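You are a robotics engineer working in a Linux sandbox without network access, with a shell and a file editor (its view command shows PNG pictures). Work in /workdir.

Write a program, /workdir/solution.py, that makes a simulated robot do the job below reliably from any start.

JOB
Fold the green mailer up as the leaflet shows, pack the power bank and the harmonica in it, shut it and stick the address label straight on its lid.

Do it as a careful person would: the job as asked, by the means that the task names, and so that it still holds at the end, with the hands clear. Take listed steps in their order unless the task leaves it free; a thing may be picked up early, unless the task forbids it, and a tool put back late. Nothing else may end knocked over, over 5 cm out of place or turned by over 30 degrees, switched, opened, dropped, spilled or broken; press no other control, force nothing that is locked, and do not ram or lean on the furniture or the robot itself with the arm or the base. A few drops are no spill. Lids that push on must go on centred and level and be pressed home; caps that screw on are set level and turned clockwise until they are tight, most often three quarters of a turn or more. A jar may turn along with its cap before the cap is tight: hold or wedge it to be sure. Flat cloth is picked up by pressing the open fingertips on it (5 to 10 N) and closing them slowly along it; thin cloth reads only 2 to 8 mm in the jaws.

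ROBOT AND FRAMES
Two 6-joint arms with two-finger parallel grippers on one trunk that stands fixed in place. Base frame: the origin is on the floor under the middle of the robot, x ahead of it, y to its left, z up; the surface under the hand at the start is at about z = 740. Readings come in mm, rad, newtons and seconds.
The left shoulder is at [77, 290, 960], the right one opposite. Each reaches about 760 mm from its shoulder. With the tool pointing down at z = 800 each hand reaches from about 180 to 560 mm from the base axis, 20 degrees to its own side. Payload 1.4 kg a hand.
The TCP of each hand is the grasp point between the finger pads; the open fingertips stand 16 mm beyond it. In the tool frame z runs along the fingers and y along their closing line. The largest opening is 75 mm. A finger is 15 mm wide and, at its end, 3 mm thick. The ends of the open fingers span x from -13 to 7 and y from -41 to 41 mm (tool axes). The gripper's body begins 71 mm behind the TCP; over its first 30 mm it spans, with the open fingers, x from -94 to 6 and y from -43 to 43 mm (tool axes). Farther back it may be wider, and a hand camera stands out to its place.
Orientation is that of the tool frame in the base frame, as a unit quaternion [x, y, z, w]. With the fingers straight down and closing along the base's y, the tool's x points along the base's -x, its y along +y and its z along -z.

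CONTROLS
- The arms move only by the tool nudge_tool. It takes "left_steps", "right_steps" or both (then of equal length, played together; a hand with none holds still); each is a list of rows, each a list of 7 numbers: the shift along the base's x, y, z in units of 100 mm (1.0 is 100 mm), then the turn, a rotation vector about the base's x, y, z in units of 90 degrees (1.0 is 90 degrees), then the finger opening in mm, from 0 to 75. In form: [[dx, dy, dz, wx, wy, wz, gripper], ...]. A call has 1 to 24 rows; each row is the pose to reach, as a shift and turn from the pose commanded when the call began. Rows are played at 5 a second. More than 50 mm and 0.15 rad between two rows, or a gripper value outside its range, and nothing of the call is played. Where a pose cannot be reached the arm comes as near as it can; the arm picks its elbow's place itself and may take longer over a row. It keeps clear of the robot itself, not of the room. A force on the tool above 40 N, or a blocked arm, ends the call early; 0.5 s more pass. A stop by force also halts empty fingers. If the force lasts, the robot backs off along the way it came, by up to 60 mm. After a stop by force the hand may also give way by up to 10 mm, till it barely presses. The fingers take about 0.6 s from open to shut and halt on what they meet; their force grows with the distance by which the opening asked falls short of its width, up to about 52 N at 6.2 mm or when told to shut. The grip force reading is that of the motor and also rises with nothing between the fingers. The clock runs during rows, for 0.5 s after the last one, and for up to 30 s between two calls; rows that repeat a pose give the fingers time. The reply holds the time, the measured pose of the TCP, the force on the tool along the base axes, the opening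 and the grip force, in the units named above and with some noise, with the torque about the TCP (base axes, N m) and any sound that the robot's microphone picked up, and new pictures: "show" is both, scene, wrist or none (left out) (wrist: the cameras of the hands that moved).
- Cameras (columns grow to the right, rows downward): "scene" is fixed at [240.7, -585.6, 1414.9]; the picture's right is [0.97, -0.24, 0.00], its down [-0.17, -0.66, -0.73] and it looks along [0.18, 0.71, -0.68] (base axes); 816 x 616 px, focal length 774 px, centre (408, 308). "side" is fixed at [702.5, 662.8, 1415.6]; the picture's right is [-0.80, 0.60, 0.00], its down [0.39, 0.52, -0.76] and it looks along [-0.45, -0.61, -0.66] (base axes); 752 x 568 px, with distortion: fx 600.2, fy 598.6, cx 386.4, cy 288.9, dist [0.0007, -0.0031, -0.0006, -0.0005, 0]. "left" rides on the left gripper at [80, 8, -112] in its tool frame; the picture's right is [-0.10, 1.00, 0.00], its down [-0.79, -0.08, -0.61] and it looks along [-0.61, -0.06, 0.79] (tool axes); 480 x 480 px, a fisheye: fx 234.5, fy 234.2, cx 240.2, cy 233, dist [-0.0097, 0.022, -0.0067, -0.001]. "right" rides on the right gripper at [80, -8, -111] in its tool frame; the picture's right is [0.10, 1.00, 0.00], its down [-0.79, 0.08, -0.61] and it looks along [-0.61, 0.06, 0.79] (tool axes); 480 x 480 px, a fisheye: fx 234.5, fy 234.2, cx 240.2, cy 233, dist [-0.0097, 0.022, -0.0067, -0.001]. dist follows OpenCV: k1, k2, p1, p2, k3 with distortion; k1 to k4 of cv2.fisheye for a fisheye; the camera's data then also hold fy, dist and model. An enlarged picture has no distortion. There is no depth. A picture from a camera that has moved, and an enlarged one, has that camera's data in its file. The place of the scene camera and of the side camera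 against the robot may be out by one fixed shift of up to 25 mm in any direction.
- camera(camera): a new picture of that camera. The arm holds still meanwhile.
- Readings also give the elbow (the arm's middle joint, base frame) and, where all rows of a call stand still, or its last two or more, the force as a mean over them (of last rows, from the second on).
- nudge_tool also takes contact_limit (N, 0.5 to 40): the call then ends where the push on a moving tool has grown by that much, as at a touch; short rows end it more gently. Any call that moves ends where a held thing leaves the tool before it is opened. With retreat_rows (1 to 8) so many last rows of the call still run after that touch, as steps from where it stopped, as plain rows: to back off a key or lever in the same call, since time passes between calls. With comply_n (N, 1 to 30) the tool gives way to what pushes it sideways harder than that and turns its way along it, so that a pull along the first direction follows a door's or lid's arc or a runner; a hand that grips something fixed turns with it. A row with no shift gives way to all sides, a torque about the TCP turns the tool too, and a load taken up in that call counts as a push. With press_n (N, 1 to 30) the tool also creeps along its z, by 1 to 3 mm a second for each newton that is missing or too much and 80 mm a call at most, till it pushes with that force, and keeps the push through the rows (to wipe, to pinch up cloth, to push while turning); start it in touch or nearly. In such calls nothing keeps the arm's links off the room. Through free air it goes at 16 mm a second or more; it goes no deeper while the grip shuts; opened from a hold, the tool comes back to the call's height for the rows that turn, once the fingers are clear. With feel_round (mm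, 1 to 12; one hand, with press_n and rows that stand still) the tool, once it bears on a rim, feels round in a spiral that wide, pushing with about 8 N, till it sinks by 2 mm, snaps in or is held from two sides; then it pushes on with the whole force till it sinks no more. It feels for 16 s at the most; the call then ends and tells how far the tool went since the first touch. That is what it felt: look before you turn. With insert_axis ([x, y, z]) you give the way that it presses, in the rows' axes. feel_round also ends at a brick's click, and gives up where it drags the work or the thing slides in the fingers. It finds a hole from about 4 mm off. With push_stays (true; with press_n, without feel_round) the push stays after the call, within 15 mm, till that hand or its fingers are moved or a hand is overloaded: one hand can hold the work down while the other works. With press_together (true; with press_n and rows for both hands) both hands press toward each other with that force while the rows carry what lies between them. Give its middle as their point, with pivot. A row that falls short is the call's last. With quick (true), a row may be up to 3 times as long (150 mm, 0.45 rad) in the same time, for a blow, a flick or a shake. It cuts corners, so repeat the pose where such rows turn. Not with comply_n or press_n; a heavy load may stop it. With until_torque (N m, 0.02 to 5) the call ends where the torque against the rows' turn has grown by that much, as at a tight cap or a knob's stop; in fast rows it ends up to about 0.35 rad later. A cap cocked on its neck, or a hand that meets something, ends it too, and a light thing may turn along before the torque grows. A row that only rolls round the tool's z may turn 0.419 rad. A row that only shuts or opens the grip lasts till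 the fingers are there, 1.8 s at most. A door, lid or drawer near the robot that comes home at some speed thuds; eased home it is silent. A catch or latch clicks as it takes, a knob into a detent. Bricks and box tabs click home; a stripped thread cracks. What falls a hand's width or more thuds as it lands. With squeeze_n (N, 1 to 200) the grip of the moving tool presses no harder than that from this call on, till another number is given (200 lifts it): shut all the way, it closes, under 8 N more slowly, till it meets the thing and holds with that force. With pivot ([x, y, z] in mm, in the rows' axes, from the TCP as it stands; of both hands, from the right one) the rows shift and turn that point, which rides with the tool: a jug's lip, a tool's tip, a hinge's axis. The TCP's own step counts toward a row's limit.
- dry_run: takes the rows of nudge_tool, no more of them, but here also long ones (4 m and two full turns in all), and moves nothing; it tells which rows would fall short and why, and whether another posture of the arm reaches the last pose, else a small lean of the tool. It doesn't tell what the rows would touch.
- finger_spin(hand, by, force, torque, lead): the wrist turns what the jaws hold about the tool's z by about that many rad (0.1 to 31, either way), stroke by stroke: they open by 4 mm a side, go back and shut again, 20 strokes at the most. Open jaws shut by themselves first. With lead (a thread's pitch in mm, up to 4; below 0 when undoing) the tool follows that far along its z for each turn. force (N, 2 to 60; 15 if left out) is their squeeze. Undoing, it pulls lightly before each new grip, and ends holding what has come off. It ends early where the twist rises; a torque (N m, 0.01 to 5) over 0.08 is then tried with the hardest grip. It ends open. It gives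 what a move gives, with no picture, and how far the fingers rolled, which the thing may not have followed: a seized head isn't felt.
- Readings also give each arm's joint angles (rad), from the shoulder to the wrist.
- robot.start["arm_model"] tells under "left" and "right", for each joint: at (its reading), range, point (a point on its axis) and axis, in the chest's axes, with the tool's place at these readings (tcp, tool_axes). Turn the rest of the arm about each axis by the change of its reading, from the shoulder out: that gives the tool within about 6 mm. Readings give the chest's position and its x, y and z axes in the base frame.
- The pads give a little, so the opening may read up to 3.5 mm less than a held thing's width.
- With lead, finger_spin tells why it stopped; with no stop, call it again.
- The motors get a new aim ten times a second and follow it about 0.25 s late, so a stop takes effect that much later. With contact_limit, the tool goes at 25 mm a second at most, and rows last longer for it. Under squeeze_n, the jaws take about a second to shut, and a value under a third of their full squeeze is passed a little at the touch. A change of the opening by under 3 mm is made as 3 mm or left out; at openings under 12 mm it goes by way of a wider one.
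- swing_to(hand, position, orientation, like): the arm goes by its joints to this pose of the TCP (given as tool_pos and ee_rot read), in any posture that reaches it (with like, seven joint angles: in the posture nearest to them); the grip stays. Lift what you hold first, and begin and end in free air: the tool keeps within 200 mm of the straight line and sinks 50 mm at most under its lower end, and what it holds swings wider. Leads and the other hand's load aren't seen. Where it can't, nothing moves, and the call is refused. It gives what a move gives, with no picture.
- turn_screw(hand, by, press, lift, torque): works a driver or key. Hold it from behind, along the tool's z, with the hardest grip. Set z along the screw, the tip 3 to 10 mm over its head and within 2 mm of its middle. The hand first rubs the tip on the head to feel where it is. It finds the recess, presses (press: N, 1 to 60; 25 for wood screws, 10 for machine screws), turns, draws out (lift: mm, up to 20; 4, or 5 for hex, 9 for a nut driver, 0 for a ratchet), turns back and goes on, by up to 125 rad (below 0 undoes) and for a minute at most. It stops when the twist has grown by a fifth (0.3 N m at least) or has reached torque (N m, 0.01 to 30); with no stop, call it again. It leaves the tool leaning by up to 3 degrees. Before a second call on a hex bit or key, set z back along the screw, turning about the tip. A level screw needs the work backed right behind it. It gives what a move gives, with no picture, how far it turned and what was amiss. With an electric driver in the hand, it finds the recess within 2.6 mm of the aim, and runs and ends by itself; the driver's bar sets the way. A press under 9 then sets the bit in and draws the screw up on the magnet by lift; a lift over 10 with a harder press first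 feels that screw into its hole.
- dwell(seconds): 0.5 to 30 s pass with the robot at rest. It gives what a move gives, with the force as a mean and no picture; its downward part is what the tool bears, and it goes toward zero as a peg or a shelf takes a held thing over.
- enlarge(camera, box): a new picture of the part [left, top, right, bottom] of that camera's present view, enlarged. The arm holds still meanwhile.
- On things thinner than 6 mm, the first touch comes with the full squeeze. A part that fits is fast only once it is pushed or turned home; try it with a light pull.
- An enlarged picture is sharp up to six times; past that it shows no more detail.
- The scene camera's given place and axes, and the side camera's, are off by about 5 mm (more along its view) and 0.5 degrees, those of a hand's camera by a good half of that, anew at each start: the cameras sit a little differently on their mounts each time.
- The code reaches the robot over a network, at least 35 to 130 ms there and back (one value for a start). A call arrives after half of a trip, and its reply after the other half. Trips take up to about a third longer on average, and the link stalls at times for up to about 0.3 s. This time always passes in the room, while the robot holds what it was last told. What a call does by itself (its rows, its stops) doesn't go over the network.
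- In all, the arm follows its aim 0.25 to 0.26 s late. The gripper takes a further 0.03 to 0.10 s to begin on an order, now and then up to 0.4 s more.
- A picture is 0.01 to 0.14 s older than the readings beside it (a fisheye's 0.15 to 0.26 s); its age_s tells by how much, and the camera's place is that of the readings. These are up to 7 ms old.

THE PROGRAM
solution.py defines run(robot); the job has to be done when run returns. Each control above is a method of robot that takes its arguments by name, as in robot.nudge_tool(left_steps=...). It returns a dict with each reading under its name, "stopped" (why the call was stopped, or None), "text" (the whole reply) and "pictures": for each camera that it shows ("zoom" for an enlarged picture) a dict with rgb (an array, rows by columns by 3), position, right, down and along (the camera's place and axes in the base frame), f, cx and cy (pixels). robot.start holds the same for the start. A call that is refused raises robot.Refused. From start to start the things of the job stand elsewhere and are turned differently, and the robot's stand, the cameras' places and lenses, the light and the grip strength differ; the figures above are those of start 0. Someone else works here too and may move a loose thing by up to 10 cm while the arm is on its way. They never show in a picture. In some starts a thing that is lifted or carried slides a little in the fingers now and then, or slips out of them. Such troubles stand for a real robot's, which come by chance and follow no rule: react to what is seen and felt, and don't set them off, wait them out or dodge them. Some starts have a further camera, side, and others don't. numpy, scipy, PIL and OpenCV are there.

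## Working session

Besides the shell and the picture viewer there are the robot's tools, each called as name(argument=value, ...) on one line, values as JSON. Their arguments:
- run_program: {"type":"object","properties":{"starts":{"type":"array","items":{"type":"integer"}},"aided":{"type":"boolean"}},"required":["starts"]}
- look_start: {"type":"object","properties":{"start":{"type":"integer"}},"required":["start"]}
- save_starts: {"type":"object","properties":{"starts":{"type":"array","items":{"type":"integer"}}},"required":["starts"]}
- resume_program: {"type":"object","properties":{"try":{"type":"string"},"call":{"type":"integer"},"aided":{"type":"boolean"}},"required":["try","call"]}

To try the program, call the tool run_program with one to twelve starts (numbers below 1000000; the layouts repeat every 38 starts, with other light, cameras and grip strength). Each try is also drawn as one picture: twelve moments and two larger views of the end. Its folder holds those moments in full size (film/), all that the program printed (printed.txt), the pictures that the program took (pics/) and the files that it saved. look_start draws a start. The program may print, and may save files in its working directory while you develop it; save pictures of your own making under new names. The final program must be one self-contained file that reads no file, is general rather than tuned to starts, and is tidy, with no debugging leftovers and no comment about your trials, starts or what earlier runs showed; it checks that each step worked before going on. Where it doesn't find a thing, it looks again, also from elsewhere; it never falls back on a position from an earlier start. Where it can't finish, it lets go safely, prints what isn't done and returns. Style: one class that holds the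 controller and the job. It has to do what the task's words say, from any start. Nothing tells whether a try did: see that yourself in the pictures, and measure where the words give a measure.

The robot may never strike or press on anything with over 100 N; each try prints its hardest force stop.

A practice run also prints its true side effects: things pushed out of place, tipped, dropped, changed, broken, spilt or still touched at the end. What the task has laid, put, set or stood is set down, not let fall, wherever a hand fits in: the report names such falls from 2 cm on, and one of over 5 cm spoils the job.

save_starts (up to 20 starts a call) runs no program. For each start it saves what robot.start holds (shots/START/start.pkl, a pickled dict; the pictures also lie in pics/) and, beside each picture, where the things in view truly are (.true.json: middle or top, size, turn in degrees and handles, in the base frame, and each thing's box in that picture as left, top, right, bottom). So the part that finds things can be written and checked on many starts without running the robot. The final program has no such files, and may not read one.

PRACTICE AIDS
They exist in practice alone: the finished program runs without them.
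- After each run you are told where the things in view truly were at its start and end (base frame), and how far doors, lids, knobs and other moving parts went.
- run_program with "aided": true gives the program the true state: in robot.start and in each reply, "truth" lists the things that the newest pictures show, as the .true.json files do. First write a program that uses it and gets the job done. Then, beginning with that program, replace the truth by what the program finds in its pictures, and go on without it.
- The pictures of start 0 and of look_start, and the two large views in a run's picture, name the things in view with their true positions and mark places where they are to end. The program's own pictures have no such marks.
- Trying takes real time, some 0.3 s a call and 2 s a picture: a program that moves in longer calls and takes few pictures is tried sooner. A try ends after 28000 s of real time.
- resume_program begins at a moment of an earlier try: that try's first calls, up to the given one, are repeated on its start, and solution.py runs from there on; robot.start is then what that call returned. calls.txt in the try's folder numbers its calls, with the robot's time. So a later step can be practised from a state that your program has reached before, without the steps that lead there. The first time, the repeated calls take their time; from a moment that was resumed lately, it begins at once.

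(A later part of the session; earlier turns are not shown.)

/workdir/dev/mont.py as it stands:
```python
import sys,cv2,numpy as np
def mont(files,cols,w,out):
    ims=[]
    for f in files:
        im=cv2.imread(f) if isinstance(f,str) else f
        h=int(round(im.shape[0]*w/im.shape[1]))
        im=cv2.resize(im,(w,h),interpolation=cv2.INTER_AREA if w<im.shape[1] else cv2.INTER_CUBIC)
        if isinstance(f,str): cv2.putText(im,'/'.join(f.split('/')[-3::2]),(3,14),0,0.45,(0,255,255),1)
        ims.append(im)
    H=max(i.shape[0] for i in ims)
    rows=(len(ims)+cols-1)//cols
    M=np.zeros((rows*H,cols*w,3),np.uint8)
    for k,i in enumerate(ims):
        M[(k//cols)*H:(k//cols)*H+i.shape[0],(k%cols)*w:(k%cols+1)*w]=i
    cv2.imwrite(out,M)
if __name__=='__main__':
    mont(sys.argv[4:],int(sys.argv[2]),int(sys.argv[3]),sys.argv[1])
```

View /workdir/view/a.png

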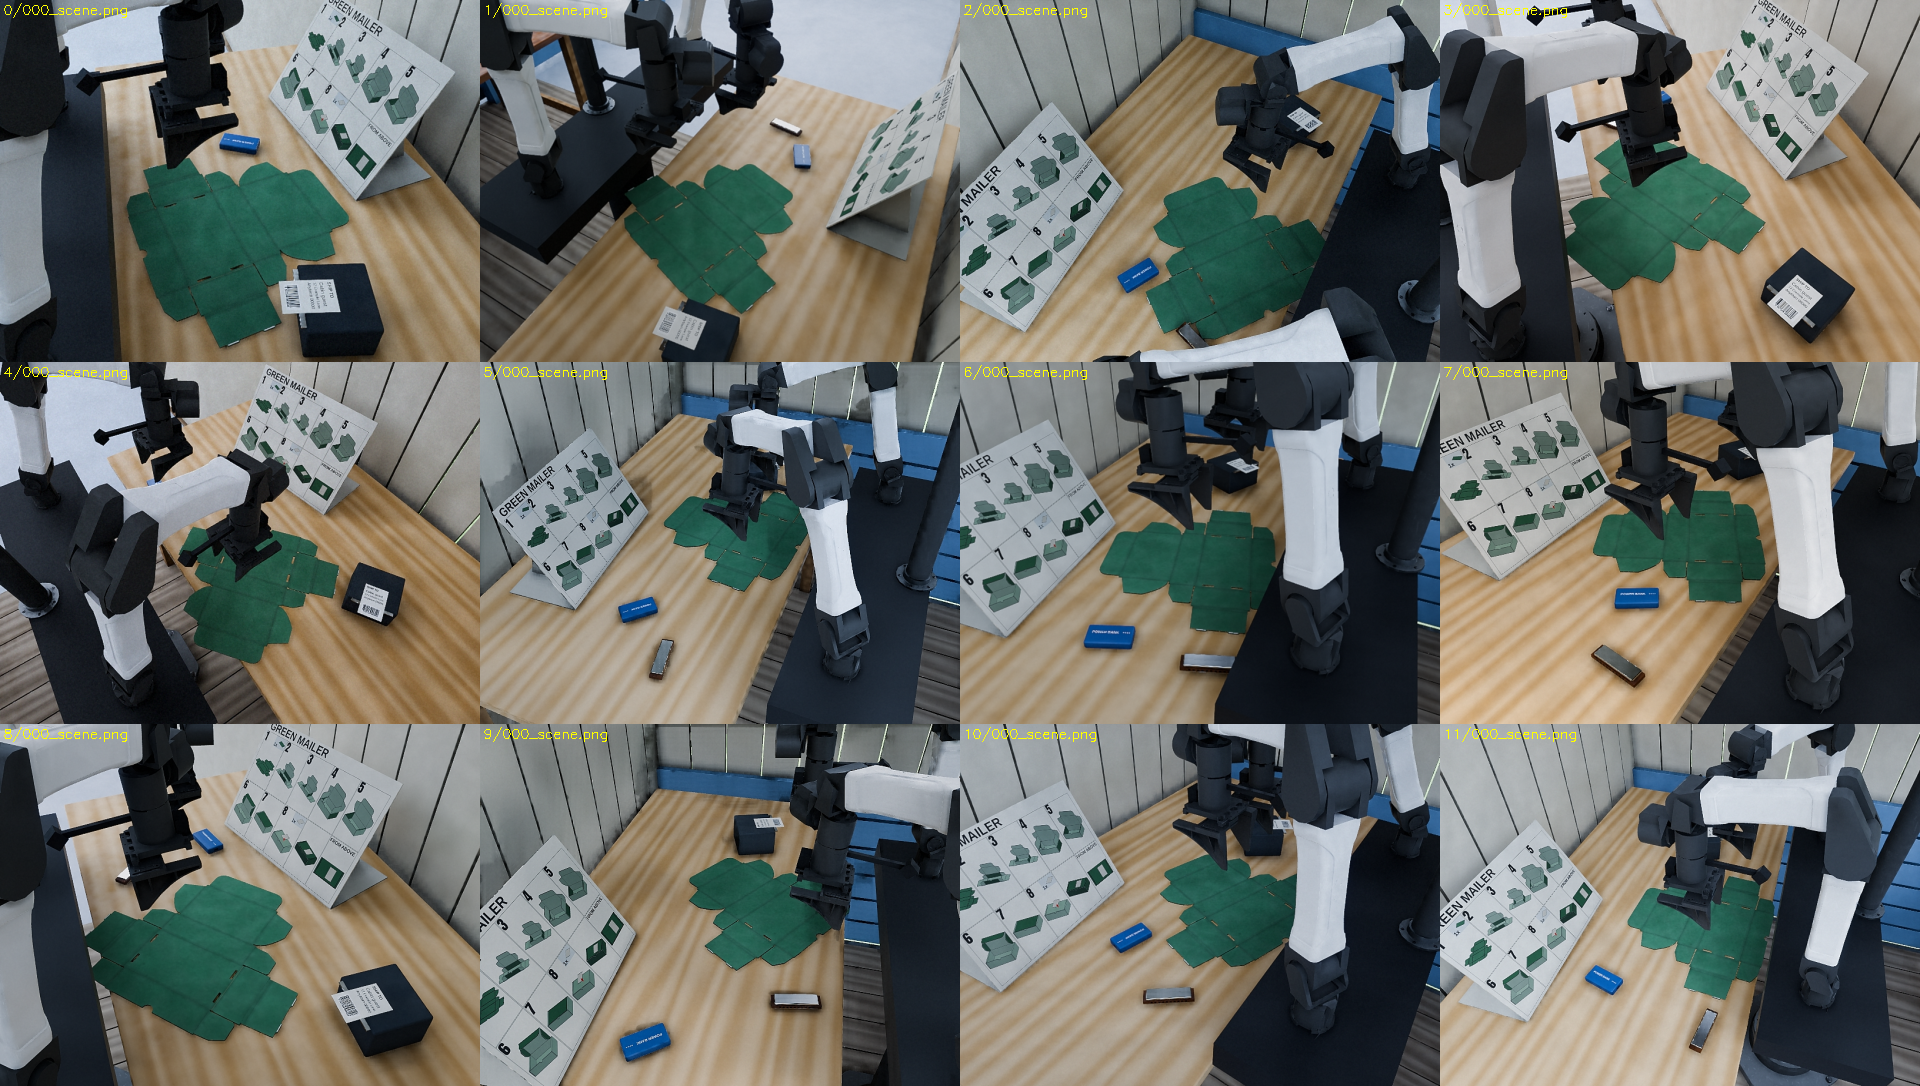

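```bash
cd /workdir; cat > solution.py <<'E'
import numpy as np, json, pickle
from PIL import Image
def run(robot):
    print([m for m in dir(robot) if not m.startswith('_')])
    for t in robot.start.get('truth', []): print(t)
    r=robot.swing_to(hand='right',position=[300,-450,1000],orientation=[0,1,0,0])
    print(r['text'])
    r=robot.swing_to(hand='left',position=[300,450,1000],orientation=[0,1,0,0])
    print(r['text'])
    r=robot.camera(camera='scene')
    for t in r.get('truth', []): print(t)
    for b in ([450,0,790,345],[510,20,620,130],[570,70,680,180],[620,110,730,220],[460,90,570,200],[510,150,620,260],[560,200,670,310],[200,250,620,600],[200,400,480,610],[460,440,670,610]):
        r=robot.enlarge(camera='scene',box=b)
        print({k:(v if k!='rgb' else v.shape) for k,v in r['pictures']['zoom'].items()})
E
```

```text
(no output)
```

run_program(starts=[0], aided=true)

```text
start 0: the program ran to its end; ended at 4 s after 13 calls; force stops 0; side effects: none; picture: runs/003_start0/film.png
truly, at the start (base frame, mm): green mailer middle [317.0, -29.0, 741.0], turned -80.0 degrees; power bank middle [453.0, 216.0, 749.0], turned 151.0 degrees; green mailer inside top [321.0, -28.0, 743.0], turned -80.0 degrees; harmonica middle [330.0, 402.0, 749.0], turned 77.0 degrees; address label middle [443.0, -248.0, 815.0], turned -102.0 degrees; green mailer front wall middle [231.0, -44.0, 741.0], turned to 0.0 degrees (shut 90.0, open 0.0); green mailer left wall top middle [289.0, 134.0, 741.0], turned to 0.0 degrees (shut 90.0, open 0.0); green mailer left inner wall middle [284.0, 165.0, 741.0], turned to 0.0 degrees (shut 90.0, open 0.0); green mailer left outer wall middle [295.0, 102.0, 741.0], turned to -0.0 degrees (shut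 90.0, open 0.0); green mailer left back ear middle [381.0, 110.0, 741.0], turned to 0.0 degrees (shut 90.0, open 0.0); green mailer right front ear middle [253.0, -168.0, 741.0], turned to -0.0 degrees (shut 90.0, open 0.0); green mailer right outer wall middle [340.0, -159.0, 741.0], turned to -0.0 degrees (shut 90.0, open 0.0); green mailer left front ear middle [210.0, 81.0, 741.0], turned to -0.0 degrees (shut 90.0, open 0.0); green mailer back wall middle [404.0, -14.0, 741.0], turned to -0.0 degrees (shut 90.0, open 0.0); green mailer right wall top middle [345.0, -191.0, 741.0], turned to 0.0 degrees (shut 90.0, open 0.0); green mailer right back ear middle [424.0, -138.0, 741.0], turned to 0.0 degrees (shut 90.0, open 0.0)
truly, at the end (base frame, mm): green mailer middle [317.0, -29.0, 741.0], turned -80.0 degrees; power bank middle [453.0, 216.0, 749.0], turned 151.0 degrees; green mailer inside top [321.0, -28.0, 743.0], turned -80.0 degrees; harmonica middle [330.0, 402.0, 749.0], turned 77.0 degrees; address label middle [443.0, -248.0, 815.0], turned -102.0 degrees; label feeder middle [483.0, -257.0, 777.0], turned -102.0 degrees; green mailer right inner wall middle [350.0, -223.0, 741.0], turned to 0.0 degrees (shut 90.0, open 0.0); green mailer right wall top middle [345.0, -191.0, 741.0], turned to 0.0 degrees (shut 90.0, open 0.0); green mailer right front ear middle [253.0, -168.0, 741.0], turned to -0.0 degrees (shut 90.0, open 0.0); green mailer left inner wall middle [284.0, 165.0, 741.0], turned to 0.0 degrees (shut 90.0, open 0.0); green mailer right outer wall middle [340.0, -159.0, 741.0], turned to -0.0 degrees (shut 90.0, open 0.0); green mailer left wall top middle [289.0, 134.0, 741.0], turned to 0.0 degrees (shut 90.0, open 0.0); green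 mailer right back ear middle [424.0, -138.0, 741.0], turned to 0.0 degrees (shut 90.0, open 0.0); green mailer left outer wall middle [295.0, 102.0, 741.0], turned to -0.0 degrees (shut 90.0, open 0.0); green mailer left back ear middle [381.0, 110.0, 741.0], turned to 0.0 degrees (shut 90.0, open 0.0)
truly, parts that move: green mailer front wall turns from 90 (shut) to 0 (open) degrees: 0 at the start, 0 to 0 on the way, 0 at the end; green mailer left wall top turns from 90 (shut) to 0 (open) degrees: 0 at the start, 0 to 0 on the way, 0 at the end; green mailer left inner wall turns from 90 (shut) to 0 (open) degrees: 0 at the start, 0 to 0 on the way, 0 at the end; green mailer left outer wall turns from 90 (shut) to 0 (open) degrees: -0 at the start, -0 to -0 on the way, -0 at the end; green mailer left back ear turns from 90 (shut) to 0 (open) degrees: 0 at the start, 0 to 0 on the way, 0 at the end; green mailer right front ear turns from 90 (shut) to 0 (open) degrees: -0 at the start, -0 to -0 on the way, -0 at the end; green mailer right outer wall turns from 90 (shut) to 0 (open) degrees: -0 at the start, -0 to -0 on the way, -0 at the end; green mailer left front ear turns from 90 (shut) to 0 (open) degrees: -0 at the start, -0 to -0 on the way, -0 at the end
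.    ]), 'down': array([-0.1653, -0.6595, -0.7333]), 'along': array([ 0.1783,  0.7113, -0.6799]), 'f': 1381.9, 'cx': 87.5, 'cy': 549.9, 'age_s': 0.036, 'rgb': (616, 816, 3)}
{'position': array([ 240.7, -585.6, 1414.9]), 'right': array([ 0.97  , -0.2432,  0.    ]), 'down': array([-0.1653, -0.6595, -0.7333]), 'along': array([ 0.1783,  0.7113, -0.6799]), 'f': 4334.1, 'cx': -471.2, 'cy': 1612.8, 'age_s': 0.039, 'rgb': (616, 816, 3)}
{'position': array([ 240.7, -585.6, 1414.9]), 'right': array([ 0.97  , -0.2432,  0.    ]), 'down': array([-0.1653, -0.6595, -0.7333]), 'along': array([ 0.1783,  0.7113, -0.6799]), 'f': 4334.1, 'cx': -807.2, 'cy': 1332.8, 'age_s': 0.043, 'rgb': (616, 816, 3)}
{'position': array([ 240.7, -585.6, 1414.9]), 'right': array([ 0.97  , -0.2432,  0.    ]), 'down': array([-0.1653, -0.6595, -0.7333]), 'along': array([ 0.1783,  0.7113, -0.6799]), 'f': 4334.1, 'cx': -1087.2, 'cy': 1108.8, 'age_s': 0.047, 'rgb': (616, 816, 3)}
{'position': array([ 240.7, -585.6, 1414.9]), 'right': array([ 0.97  , -0.2432,  0.    ]), 'down': array([-0.1653, -0.6595, -0.7333]), 'along': array([ 0.1783,  0.7113, -0.6799]), 'f': 4334.1, 'cx': -191.2, 'cy': 1220.8, 'age_s': 0.03, 'rgb': (616, 816, 3)}
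{'position': array([ 240.7, -585.6, 1414.9]), 'right': array([ 0.97  , -0.2432,  0.    ]), 'down': array([-0.1653, -0.6595, -0.7333]), 'along': array([ 0.1783,  0.7113, -0.6799]), 'f': 4334.1, 'cx': -471.2, 'cy': 884.8, 'age_s': 0.024, 'rgb': (616, 816, 3)}
{'position': array([ 240.7, -585.6, 1414.9]), 'right': array([ 0.97  , -0.2432,  0.    ]), 'down': array([-0.1653, -0.6595, -0.7333]), 'along': array([ 0.1783,  0.7113, -0.6799]), 'f': 4334.1, 'cx': -751.2, 'cy': 604.8, 'age_s': 0.028, 'rgb': (616, 816, 3)}
{'position': array([ 240.7, -585.6, 1414.9]), 'right': array([ 0.97  , -0.2432,  0.    ]), 'down': array([-0.1653, -0.6595, -0.7333]), 'along': array([ 0.1783,  0.7113, -0.6799]), 'f': 1362.1, 'cx': 404.5, 'cy': 102.1, 'age_s': 0.021, 'rgb': (616, 816, 3)}
{'position': array([ 240.7, -585.6, 1414.9]), 'right': array([ 0.97  , -0.2432,  0.    ]), 'down': array([-0.1653, -0.6595, -0.7333]), 'along': array([ 0.1783,  0.7113, -0.6799]), 'f': 2255.5, 'cx': 606.2, 'cy': -266.1, 'age_s': 0.022, 'rgb': (616, 816, 3)}
{'position': array([ 240.7, -585.6, 1414.9]), 'right': array([ 0.97  , -0.2432,  0.    ]), 'down': array([-0.1653, -0.6595, -0.7333]), 'along': array([ 0.1783,  0.7113, -0.6799]), 'f': 2804.4, 'cx': -160.9, 'cy': -478.3, 'age_s': 0.015, 'rgb': (616, 816, 3)}
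```

```bash
cd /workdir; ls -R runs/003_start0; cat runs/003_start0/calls.txt; head -c 9000 runs/003_start0/printed.txt
```

```text
runs/003_start0:
calls.txt
film
film.png
pics
printed.txt
solution.py

runs/003_start0/film:
00_0s.png
01_0s.png
02_0s.png
03_3s.png
04_3s.png
05_3s.png
06_3s.png
07_3s.png
08_3s.png
09_4s.png
10_4s.png
11_4s.png

runs/003_start0/pics:
000_left.json
000_left.png
000_right.json
000_right.png
000_scene.json
000_scene.png
000_side.json
000_side.png
003_scene.json
003_scene.png
004_zoom.json
004_zoom.png
005_zoom.json
005_zoom.png
006_zoom.json
006_zoom.png
007_zoom.json
007_zoom.png
008_zoom.json
008_zoom.png
009_zoom.json
009_zoom.png
010_zoom.json
010_zoom.png
011_zoom.json
011_zoom.png
012_zoom.json
012_zoom.png
013_zoom.json
013_zoom.png
1 1.6 s swing_to
2 3.0 s swing_to
3 3.0 s camera
4 3.1 s enlarge
5 3.2 s enlarge
6 3.3 s enlarge
7 3.3 s enlarge
8 3.4 s enlarge
9 3.4 s enlarge
10 3.5 s enlarge
11 3.6 s enlarge
12 3.7 s enlarge
13 3.7 s enlarge
['Refused', 'start']
{'name': 'green mailer', 'centre': [317.0, -29.0, 741.0], 'size': [206.0, 118.0, 3.0], 'yaw': -80.0, 'tilt': 0, 'foot_top_z': [740.0, 743.0]}
{'name': 'power bank', 'centre': [453.0, 216.0, 749.0], 'size': [88.0, 46.0, 18.0], 'yaw': 151.0, 'tilt': 0, 'foot_top_z': [740.0, 758.0]}
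{'name': 'green mailer inside', 'top': [321.0, -28.0, 743.0], 'size': [162.0, 91.0], 'yaw': -80.0}
{'name': 'harmonica', 'centre': [330.0, 402.0, 749.0], 'size': [102.0, 28.0, 18.0], 'yaw': 77.0, 'tilt': 0, 'foot_top_z': [740.0, 758.0]}
{'name': 'address label', 'centre': [443.0, -248.0, 815.0], 'size': [56.0, 84.0, 0.0], 'yaw': -102.0, 'tilt': 0, 'foot_top_z': [814.0, 816.0]}
{'name': 'green mailer front wall', 'centre': [231.0, -44.0, 741.0], 'moves': 'turns', 'axis': [-0.17, 0.99, 0.0], 'pivot': [259.0, -39.0, 741.0], 'now': 0.0, 'shut_open': [90.0, 0.0]}
{'name': 'green mailer left wall top', 'centre': [289.0, 134.0, 741.0], 'moves': 'turns', 'axis': [0.99, 0.17, 0.0], 'pivot': [290.0, 130.0, 741.0], 'now': 0.0, 'shut_open': [90.0, 0.0]}
{'name': 'green mailer left inner wall', 'centre': [284.0, 165.0, 741.0], 'handles': [[280.0, 186.0, 741.0]], 'moves': 'turns', 'axis': [0.99, 0.17, 0.0], 'pivot': [289.0, 137.0, 741.0], 'now': 0.0, 'shut_open': [90.0, 0.0]}
{'name': 'green mailer left outer wall', 'centre': [295.0, 102.0, 741.0], 'moves': 'turns', 'axis': [0.99, 0.17, 0.0], 'pivot': [300.0, 73.0, 741.0], 'now': -0.0, 'shut_open': [90.0, 0.0]}
{'name': 'green mailer left back ear', 'centre': [381.0, 110.0, 741.0], 'handles': [[374.0, 130.0, 741.0]], 'moves': 'turns', 'axis': [0.99, 0.17, 0.0], 'pivot': [388.0, 85.0, 741.0], 'now': 0.0, 'shut_open': [90.0, 0.0]}
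{'name': 'green mailer right front ear', 'centre': [253.0, -168.0, 741.0], 'handles': [[260.0, -188.0, 741.0]], 'moves': 'turns', 'axis': [-0.99, -0.17, 0.0], 'pivot': [247.0, -142.0, 741.0], 'now': -0.0, 'shut_open': [90.0, 0.0]}
{'name': 'green mailer right outer wall', 'centre': [340.0, -159.0, 741.0], 'moves': 'turns', 'axis': [-0.99, -0.17, 0.0], 'pivot': [335.0, -131.0, 741.0], 'now': -0.0, 'shut_open': [90.0, 0.0]}
{'name': 'green mailer left front ear', 'centre': [210.0, 81.0, 741.0], 'handles': [[211.0, 102.0, 741.0]], 'moves': 'turns', 'axis': [0.99, 0.17, 0.0], 'pivot': [213.0, 55.0, 741.0], 'now': -0.0, 'shut_open': [90.0, 0.0]}
{'name': 'green mailer back wall', 'centre': [404.0, -14.0, 741.0], 'moves': 'turns', 'axis': [0.17, -0.99, 0.0], 'pivot': [375.0, -19.0, 741.0], 'now': -0.0, 'shut_open': [90.0, 0.0]}
{'name': 'green mailer right wall top', 'centre': [345.0, -191.0, 741.0], 'moves': 'turns', 'axis': [-0.99, -0.17, 0.0], 'pivot': [344.0, -188.0, 741.0], 'now': 0.0, 'shut_open': [90.0, 0.0]}
{'name': 'green mailer right back ear', 'centre': [424.0, -138.0, 741.0], 'handles': [[424.0, -160.0, 741.0]], 'moves': 'turns', 'axis': [-0.99, -0.17, 0.0], 'pivot': [421.0, -112.0, 741.0], 'now': 0.0, 'shut_open': [90.0, 0.0]}
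t: 1.6
left_tool_pos: [305.2, 144.2, 1001.4]
left_ee_rot: [0.008, 1.0, 0.004, 0.013]
left_contact_force: [0.6, 0.0, 0.1]
left_ft_torque: [0.02, -0.01, 0.03]
left_opening: 75.0
left_grip_force: 0.0
left_joint angles: [0.506, 0.202, 0.0, 1.513, 1.407, 1.592, 0.49]
left_elbow: [124.0, 263.9, 1219.0]
right_tool_pos: [304.6, -455.1, 997.4]
right_ee_rot: [0.023, 1.0, -0.013, -0.004]
right_contact_force: [7.7, -3.0, 3.3]
right_ft_torque: [-0.12, 0.04, -0.08]
right_opening: 75.0
right_grip_force: 0.1
right_joint angles: [-0.485, 0.213, 0.0, 1.52, 1.403, 1.597, -0.44]
right_elbow: [126.9, -335.0, 1218.1]
chest position: [-0.1, -0.1, 959.9]
chest axes: [[1.0, -0.0001, 0.0], [0.0001, 1.0, 0.0], [0.0, 0.0, 1.0]]
t: 3.0
left_tool_pos: [301.6, 453.8, 997.0]
left_ee_rot: [-0.023, 1.0, 0.01, -0.009]
left_contact_force: [7.9, 3.1, 3.0]
left_ft_torque: [0.1, 0.04, 0.05]
left_opening: 75.0
left_grip_force: 0.1
left_joint angles: [-0.485, 0.211, 0.0, 1.527, 1.41, 1.599, -0.44]
left_elbow: [126.8, 335.1, 1217.9]
right_tool_pos: [304.4, -455.4, 996.9]
right_ee_rot: [0.008, 1.0, -0.01, -0.003]
right_contact_force: [7.5, -3.7, 3.0]
right_ft_torque: [-0.16, 0.02, -0.07]
right_opening: 75.0
right_grip_force: 0.1
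right_joint angles: [-0.487, 0.213, 0.0, 1.524, 1.403, 1.592, -0.469]
right_elbow: [126.9, -335.0, 1218.1]
chest position: [-0.1, -0.1, 959.9]
chest axes: [[1.0, 0.0001, 0.0], [-0.0001, 1.0, 0.0], [0.0, 0.0, 1.0]]
{'name': 'green mailer', 'centre': [317.0, -29.0, 741.0], 'size': [206.0, 118.0, 3.0], 'yaw': -80.0, 'tilt': 0, 'foot_top_z': [740.0, 743.0]}
{'name': 'power bank', 'centre': [453.0, 216.0, 749.0], 'size': [88.0, 46.0, 18.0], 'yaw': 151.0, 'tilt': 0, 'foot_top_z': [740.0, 758.0]}
{'name': 'green mailer inside', 'top': [321.0, -28.0, 743.0], 'size': [162.0, 91.0], 'yaw': -80.0}
{'name': 'harmonica', 'centre': [330.0, 402.0, 749.0], 'size': [102.0, 28.0, 18.0], 'yaw': 77.0, 'tilt': 0, 'foot_top_z': [740.0, 758.0]}
{'name': 'address label', 'centre': [443.0, -248.0, 815.0], 'size': [56.0, 84.0, 0.0], 'yaw': -102.0, 'tilt': 0, 'foot_top_z': [814.0, 816.0]}
{'name': 'label feeder', 'centre': [483.0, -257.0, 777.0], 'size': [120.0, 118.0, 75.0], 'yaw': -102.0, 'tilt': 0, 'foot_top_z': [740.0, 815.0]}
{'name': 'green mailer right inner wall', 'centre': [350.0, -223.0, 741.0], 'handles': [[354.0, -243.0, 741.0]], 'moves': 'turns', 'axis': [-0.99, -0.17, 0.0], 'pivot': [346.0, -194.0, 741.0], 'now': 0.0, 'shut_open': [90.0, 0.0]}
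{'name': 'green mailer right wall top', 'centre': [345.0, -191.0, 741.0], 'moves': 'turns', 'axis': [-0.99, -0.17, 0.0], 'pivot': [344.0, -188.0, 741.0], 'now': 0.0, 'shut_open': [90.0, 0.0]}
{'name': 'green mailer right front ear', 'centre': [253.0, -168.0, 741.0], 'handles': [[260.0, -188.0, 741.0]], 'moves': 'turns', 'axis': [-0.99, -0.17, 0.0], 'pivot': [247.0, -142.0, 741.0], 'now': -0.0, 'shut_open': [90.0, 0.0]}
{'name': 'green mailer left inner wall', 'centre': [284.0, 165.0, 741.0], 'handles': [[280.0, 186.0, 741.0]], 'moves': 'turns', 'axis': [0.99, 0.17, 0.0], 'pivot': [289.0, 137.0, 741.0], 'now': 0.0, 'shut_open': [90.0, 0.0]}
{'name': 'green mailer right outer wall', 'centre': [340.0, -159.0, 741.0], 'moves': 'turns', 'axis': [-0.99, -0.17, 0.0], 'pivot': [335.0, -131.0, 741.0], 'now': -0.0, 'shut_open': [90.0, 0.0]}
{'name': 'green mailer left wall top', 'centre': [289.0, 134.0, 741.0], 'moves': 'turns', 'axis': [0.99, 0.17, 0.0], 'pivot': [290.0, 130.0, 741.0], 'now': 0.0, 'shut_open': [90.0, 0.0]}
{'name': 'green mailer right back ear', 'centre': [424.0, -138.0, 741.0], 'handles': [[424.0, -160.0, 741.0]], 'moves': 'turns', 'axis': [-0.99, -0.17, 0.0], 'pivot': [421.0, -112.0, 741.0], 'now': 0.0, 'shut_open': [90.0, 0.0]}
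{'name': 'green mailer left outer wall', 'centre': [295.0, 102.0, 741.0], 'moves': 'turns', 'axis': [0.99, 0.17, 0.0], 'pivot': [300.0, 73.0, 741.0], 'now': -0.0, 'shut_open': [90.0, 0.0]}
{'name': 'green mailer left back ear', 'centre': [381.0, 110.0, 741.0], 'handles': [[374.0, 130.0, 741.0]], 'moves': 'turns', 'axis': [0.99, 0.17, 0.0], 'pivot': [388.0, 85.0, 741.0], 'now': 0.0, 'shut_open': [90.0, 0.0]}
{'position': array([ 240.7, -585.6, 1414.9]), 'right': array([ 0.97  , -0.2432,  0.    ]), 'down': array([-0.1653, -0.6595, -0.7333]), 'along': array([ 0.1783,  0.7113, -0.6799]), 'f': 1381.9, 'cx': 87.5, 'cy': 549.9, 'age_s': 0.036, 'rgb': (616, 816, 3)}
{'position': array([ 240.7, -585.6, 1414.9]), 'right': array([ 0.97  , -0.2432,  0.    ]), 'down': array([-0.1653, -0.6595, -0.7333]), 'along': array([ 0.1783,  0.7113, -0.6799]), 'f': 4334.1, 'cx': -471.2, 'cy': 1612.8, 'age_s': 0.039, 'rgb': (616, 816, 3)}
{'position': array([ 240.7, -585.6, 1414.9]), 'right': array([ 0.97  , -0.2432,  0.    ]), 'down': array([-0.1653, -0.6595, -0.7333]), 'along': array([ 0.1783,  0.7113, -0.6799]), 'f': 4334.1, 'cx': -807.2, 'cy': 1332.8, 'age_s': 0.043, 'rgb': (616, 816, 3)}
{'position': array([ 240.7, -585.6, 1414.9]), 'right': array([ 0.97  , -0.2432,  0.    ]), 'down': array([-0.1653, -0.6595, -0.7333]), 'along': array([ 0.1783,  0.7113, -0.6799]), 'f': 4334.1, 'cx': -1087.2, 'cy': 1108.8, 'age_s': 0.047, 'rgb': (616, 816, 3)}
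{'position': array([ 240.7, -585.6, 1414.9]), 'right': array([ 0.97  , -0.2432,  0.    ]), 'down': array([-0.1653, -0.6595, -0.7333]), 'along': array([ 0.1783,  0.7113, -0.6799]), 'f': 4334.1, 'cx': -191.2, 'cy': 1220.8, 'age_s': 0.03, 'rgb': (616, 816, 3)}
{'position': array([ 240.7, -585.6, 1414.9]), 'right': array([ 0.97  , -0.2432,  0.    ]), 'down': array([-0.1653, -0.6595, -0.7333]), 'along': array([ 0.1783,  0.7113, -0.6799]), 'f': 4334.1, 'cx': -471.2, 'cy': 884.8, 'age_s': 0.024, 'rgb': (616, 816, 3)}
{'position': array([ 240.7, -585.6, 1414.9]), 'right': array([ 0.97  , -0.2432,  0.    ]), 'down': array([-0.1653, -0.6595, -0.7333]), 'along': array([ 0.1783,  0.7113, -0.6799]), 'f': 4334.1, 'cx': -751.2, 'cy': 604.8, 'age_s': 0.028, 'rgb': (616, 816, 3)}
{'position': array([ 240.7, -585.6, 1414.9]), 'right': array([ 0.97  , -0.2432,  0.    ]), 'down': array([-0.1653, -0.65
```

```bash
cd /workdir; cat > dev/leaf.py <<'E'
import cv2,numpy as np,json
im=cv2.imread('runs/003_start0/pics/004_zoom.png')
cv2.imwrite('view/a.png',im)
E
python3 dev/leaf.py; python3 dev/mont.py view/b.png 3 660 runs/003_start0/pics/0{05,06,07,08,09,10}_zoom.png
```

```text
(no output)
```

View /workdir/view/a.png

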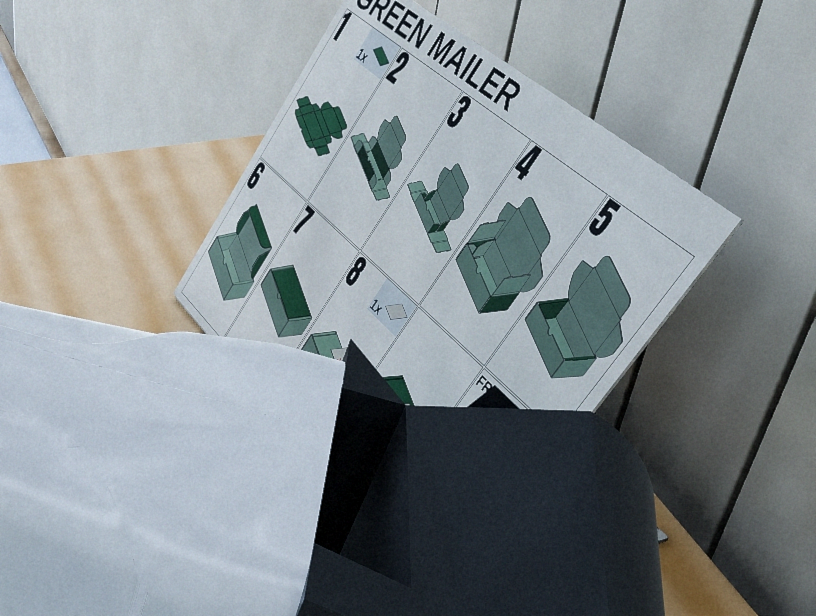

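View /workdir/view/b.png

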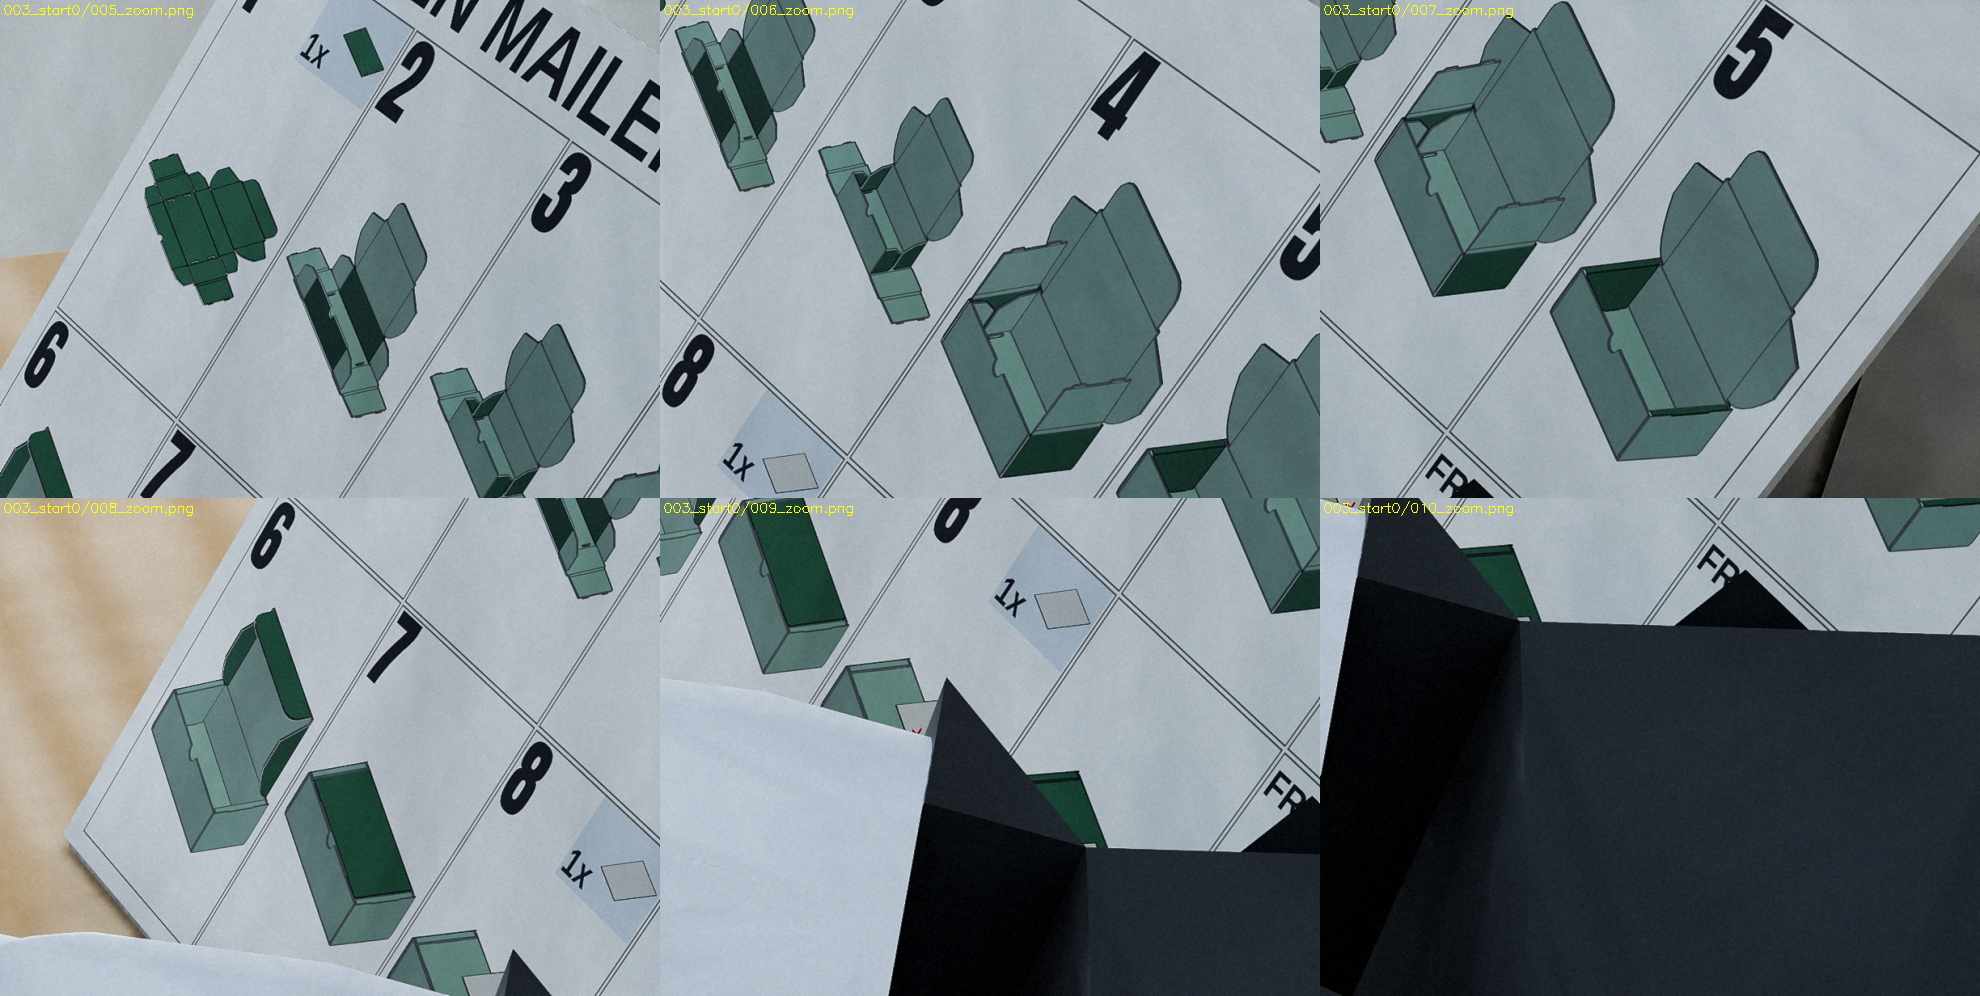

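```bash
cd /workdir; cat > solution.py <<'E'
import numpy as np, json, pickle
from PIL import Image
def run(robot):
    for b in ([520,150,620,240],[545,190,665,320],[200,260,610,600],[200,320,330,450],[260,470,480,600],[460,440,670,610],[440,260,610,460],[320,430,440,500]):
        r=robot.enlarge(camera='scene',box=b)
    for b in ([120,170,240,290],[140,200,460,400],[290,380,390,440],[460,410,550,510],[360,290,460,380]):
        r=robot.enlarge(camera='side',box=b)
    r=robot.enlarge(camera='right',box=[100,60,420,300])
    print({k:(v if k!='rgb' else v.shape) for k,v in r['pictures']['zoom'].items()})
    r=robot.enlarge(camera='right',box=[160,190,340,340])
E
```

```text
(no output)
```

run_program(starts=[0], aided=true)

```text
start 0: the program ran to its end; ended at 1 s after 15 calls; force stops 0; side effects: none; picture: runs/004_start0/film.png
truly, at the start (base frame, mm): green mailer middle [317.0, -29.0, 741.0], turned -80.0 degrees; power bank middle [453.0, 216.0, 749.0], turned 151.0 degrees; green mailer inside top [321.0, -28.0, 743.0], turned -80.0 degrees; harmonica middle [330.0, 402.0, 749.0], turned 77.0 degrees; address label middle [443.0, -248.0, 815.0], turned -102.0 degrees; green mailer front wall middle [231.0, -44.0, 741.0], turned to 0.0 degrees (shut 90.0, open 0.0); green mailer left wall top middle [289.0, 134.0, 741.0], turned to 0.0 degrees (shut 90.0, open 0.0); green mailer left inner wall middle [284.0, 165.0, 741.0], turned to 0.0 degrees (shut 90.0, open 0.0); green mailer left outer wall middle [295.0, 102.0, 741.0], turned to -0.0 degrees (shut 90.0, open 0.0); green mailer left back ear middle [381.0, 110.0, 741.0], turned to 0.0 degrees (shut 90.0, open 0.0); green mailer right front ear middle [253.0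, -168.0, 741.0], turned to -0.0 degrees (shut 90.0, open 0.0); green mailer right outer wall middle [340.0, -159.0, 741.0], turned to -0.0 degrees (shut 90.0, open 0.0); green mailer left front ear middle [210.0, 81.0, 741.0], turned to -0.0 degrees (shut 90.0, open 0.0); green mailer back wall middle [404.0, -14.0, 741.0], turned to -0.0 degrees (shut 90.0, open 0.0); green mailer right wall top middle [345.0, -191.0, 741.0], turned to 0.0 degrees (shut 90.0, open 0.0); green mailer right back ear middle [424.0, -138.0, 741.0], turned to 0.0 degrees (shut 90.0, open 0.0)
truly, at the end (base frame, mm): green mailer middle [317.0, -29.0, 741.0], turned -80.0 degrees; power bank middle [453.0, 216.0, 749.0], turned 151.0 degrees; green mailer inside top [321.0, -28.0, 743.0], turned -80.0 degrees; harmonica middle [330.0, 402.0, 749.0], turned 77.0 degrees; address label middle [443.0, -248.0, 815.0], turned -102.0 degrees; green mailer front wall middle [231.0, -44.0, 741.0], turned to 0.0 degrees (shut 90.0, open 0.0); green mailer left wall top middle [289.0, 134.0, 741.0], turned to 0.0 degrees (shut 90.0, open 0.0); green mailer left inner wall middle [284.0, 165.0, 741.0], turned to 0.0 degrees (shut 90.0, open 0.0); green mailer left outer wall middle [295.0, 102.0, 741.0], turned to -0.0 degrees (shut 90.0, open 0.0); green mailer left back ear middle [381.0, 110.0, 741.0], turned to 0.0 degrees (shut 90.0, open 0.0); green mailer right front ear middle [253.0, -168.0, 741.0], turned to -0.0 degrees (shut 90.0, open 0.0); green mailer right outer wall middle [340.0, -159.0, 741.0], turned to -0.0 degrees (shut 90.0, open 0.0); green mailer left front ear middle [210.0, 81.0, 741.0], turned to -0.0 degrees (shut 90.0, open 0.0); green mailer back wall middle [404.0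, -14.0, 741.0], turned to -0.0 degrees (shut 90.0, open 0.0); green mailer right wall top middle [345.0, -191.0, 741.0], turned to 0.0 degrees (shut 90.0, open 0.0); green mailer right back ear middle [424.0, -138.0, 741.0], turned to 0.0 degrees (shut 90.0, open 0.0)
truly, parts that move: green mailer front wall turns from 90 (shut) to 0 (open) degrees: 0 at the start, 0 to 0 on the way, 0 at the end; green mailer left wall top turns from 90 (shut) to 0 (open) degrees: 0 at the start, 0 to 0 on the way, 0 at the end; green mailer left inner wall turns from 90 (shut) to 0 (open) degrees: 0 at the start, 0 to 0 on the way, 0 at the end; green mailer left outer wall turns from 90 (shut) to 0 (open) degrees: -0 at the start, -0 to -0 on the way, -0 at the end; green mailer left back ear turns from 90 (shut) to 0 (open) degrees: 0 at the start, 0 to 0 on the way, 0 at the end; green mailer right front ear turns from 90 (shut) to 0 (open) degrees: -0 at the start, -0 to -0 on the way, -0 at the end; green mailer right outer wall turns from 90 (shut) to 0 (open) degrees: -0 at the start, -0 to -0 on the way, -0 at the end; green mailer left front ear turns from 90 (shut) to 0 (open) degrees: -0 at the start, -0 to -0 on the way, -0 at the end
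{'position': array([ 188. ,  -63. , 1104.1]), 'right': array([-0.1126,  0.9936, -0.0106]), 'down': array([0.7705, 0.0941, 0.6304]), 'along': array([ 0.6273,  0.0629, -0.7762]), 'f': 222.8, 'cx': 194.5, 'cy': 335.7, 'age_s': 0.187, 'rgb': (480, 480, 3)}
```

```bash
cd /workdir; python3 dev/mont.py view/b.png 3 660 runs/004_start0/pics/0{01,02,04,05,06,07,08,09,13}_zoom.png; cp runs/004_start0/pics/003_zoom.png view/a.png
```

```text
(no output)
```

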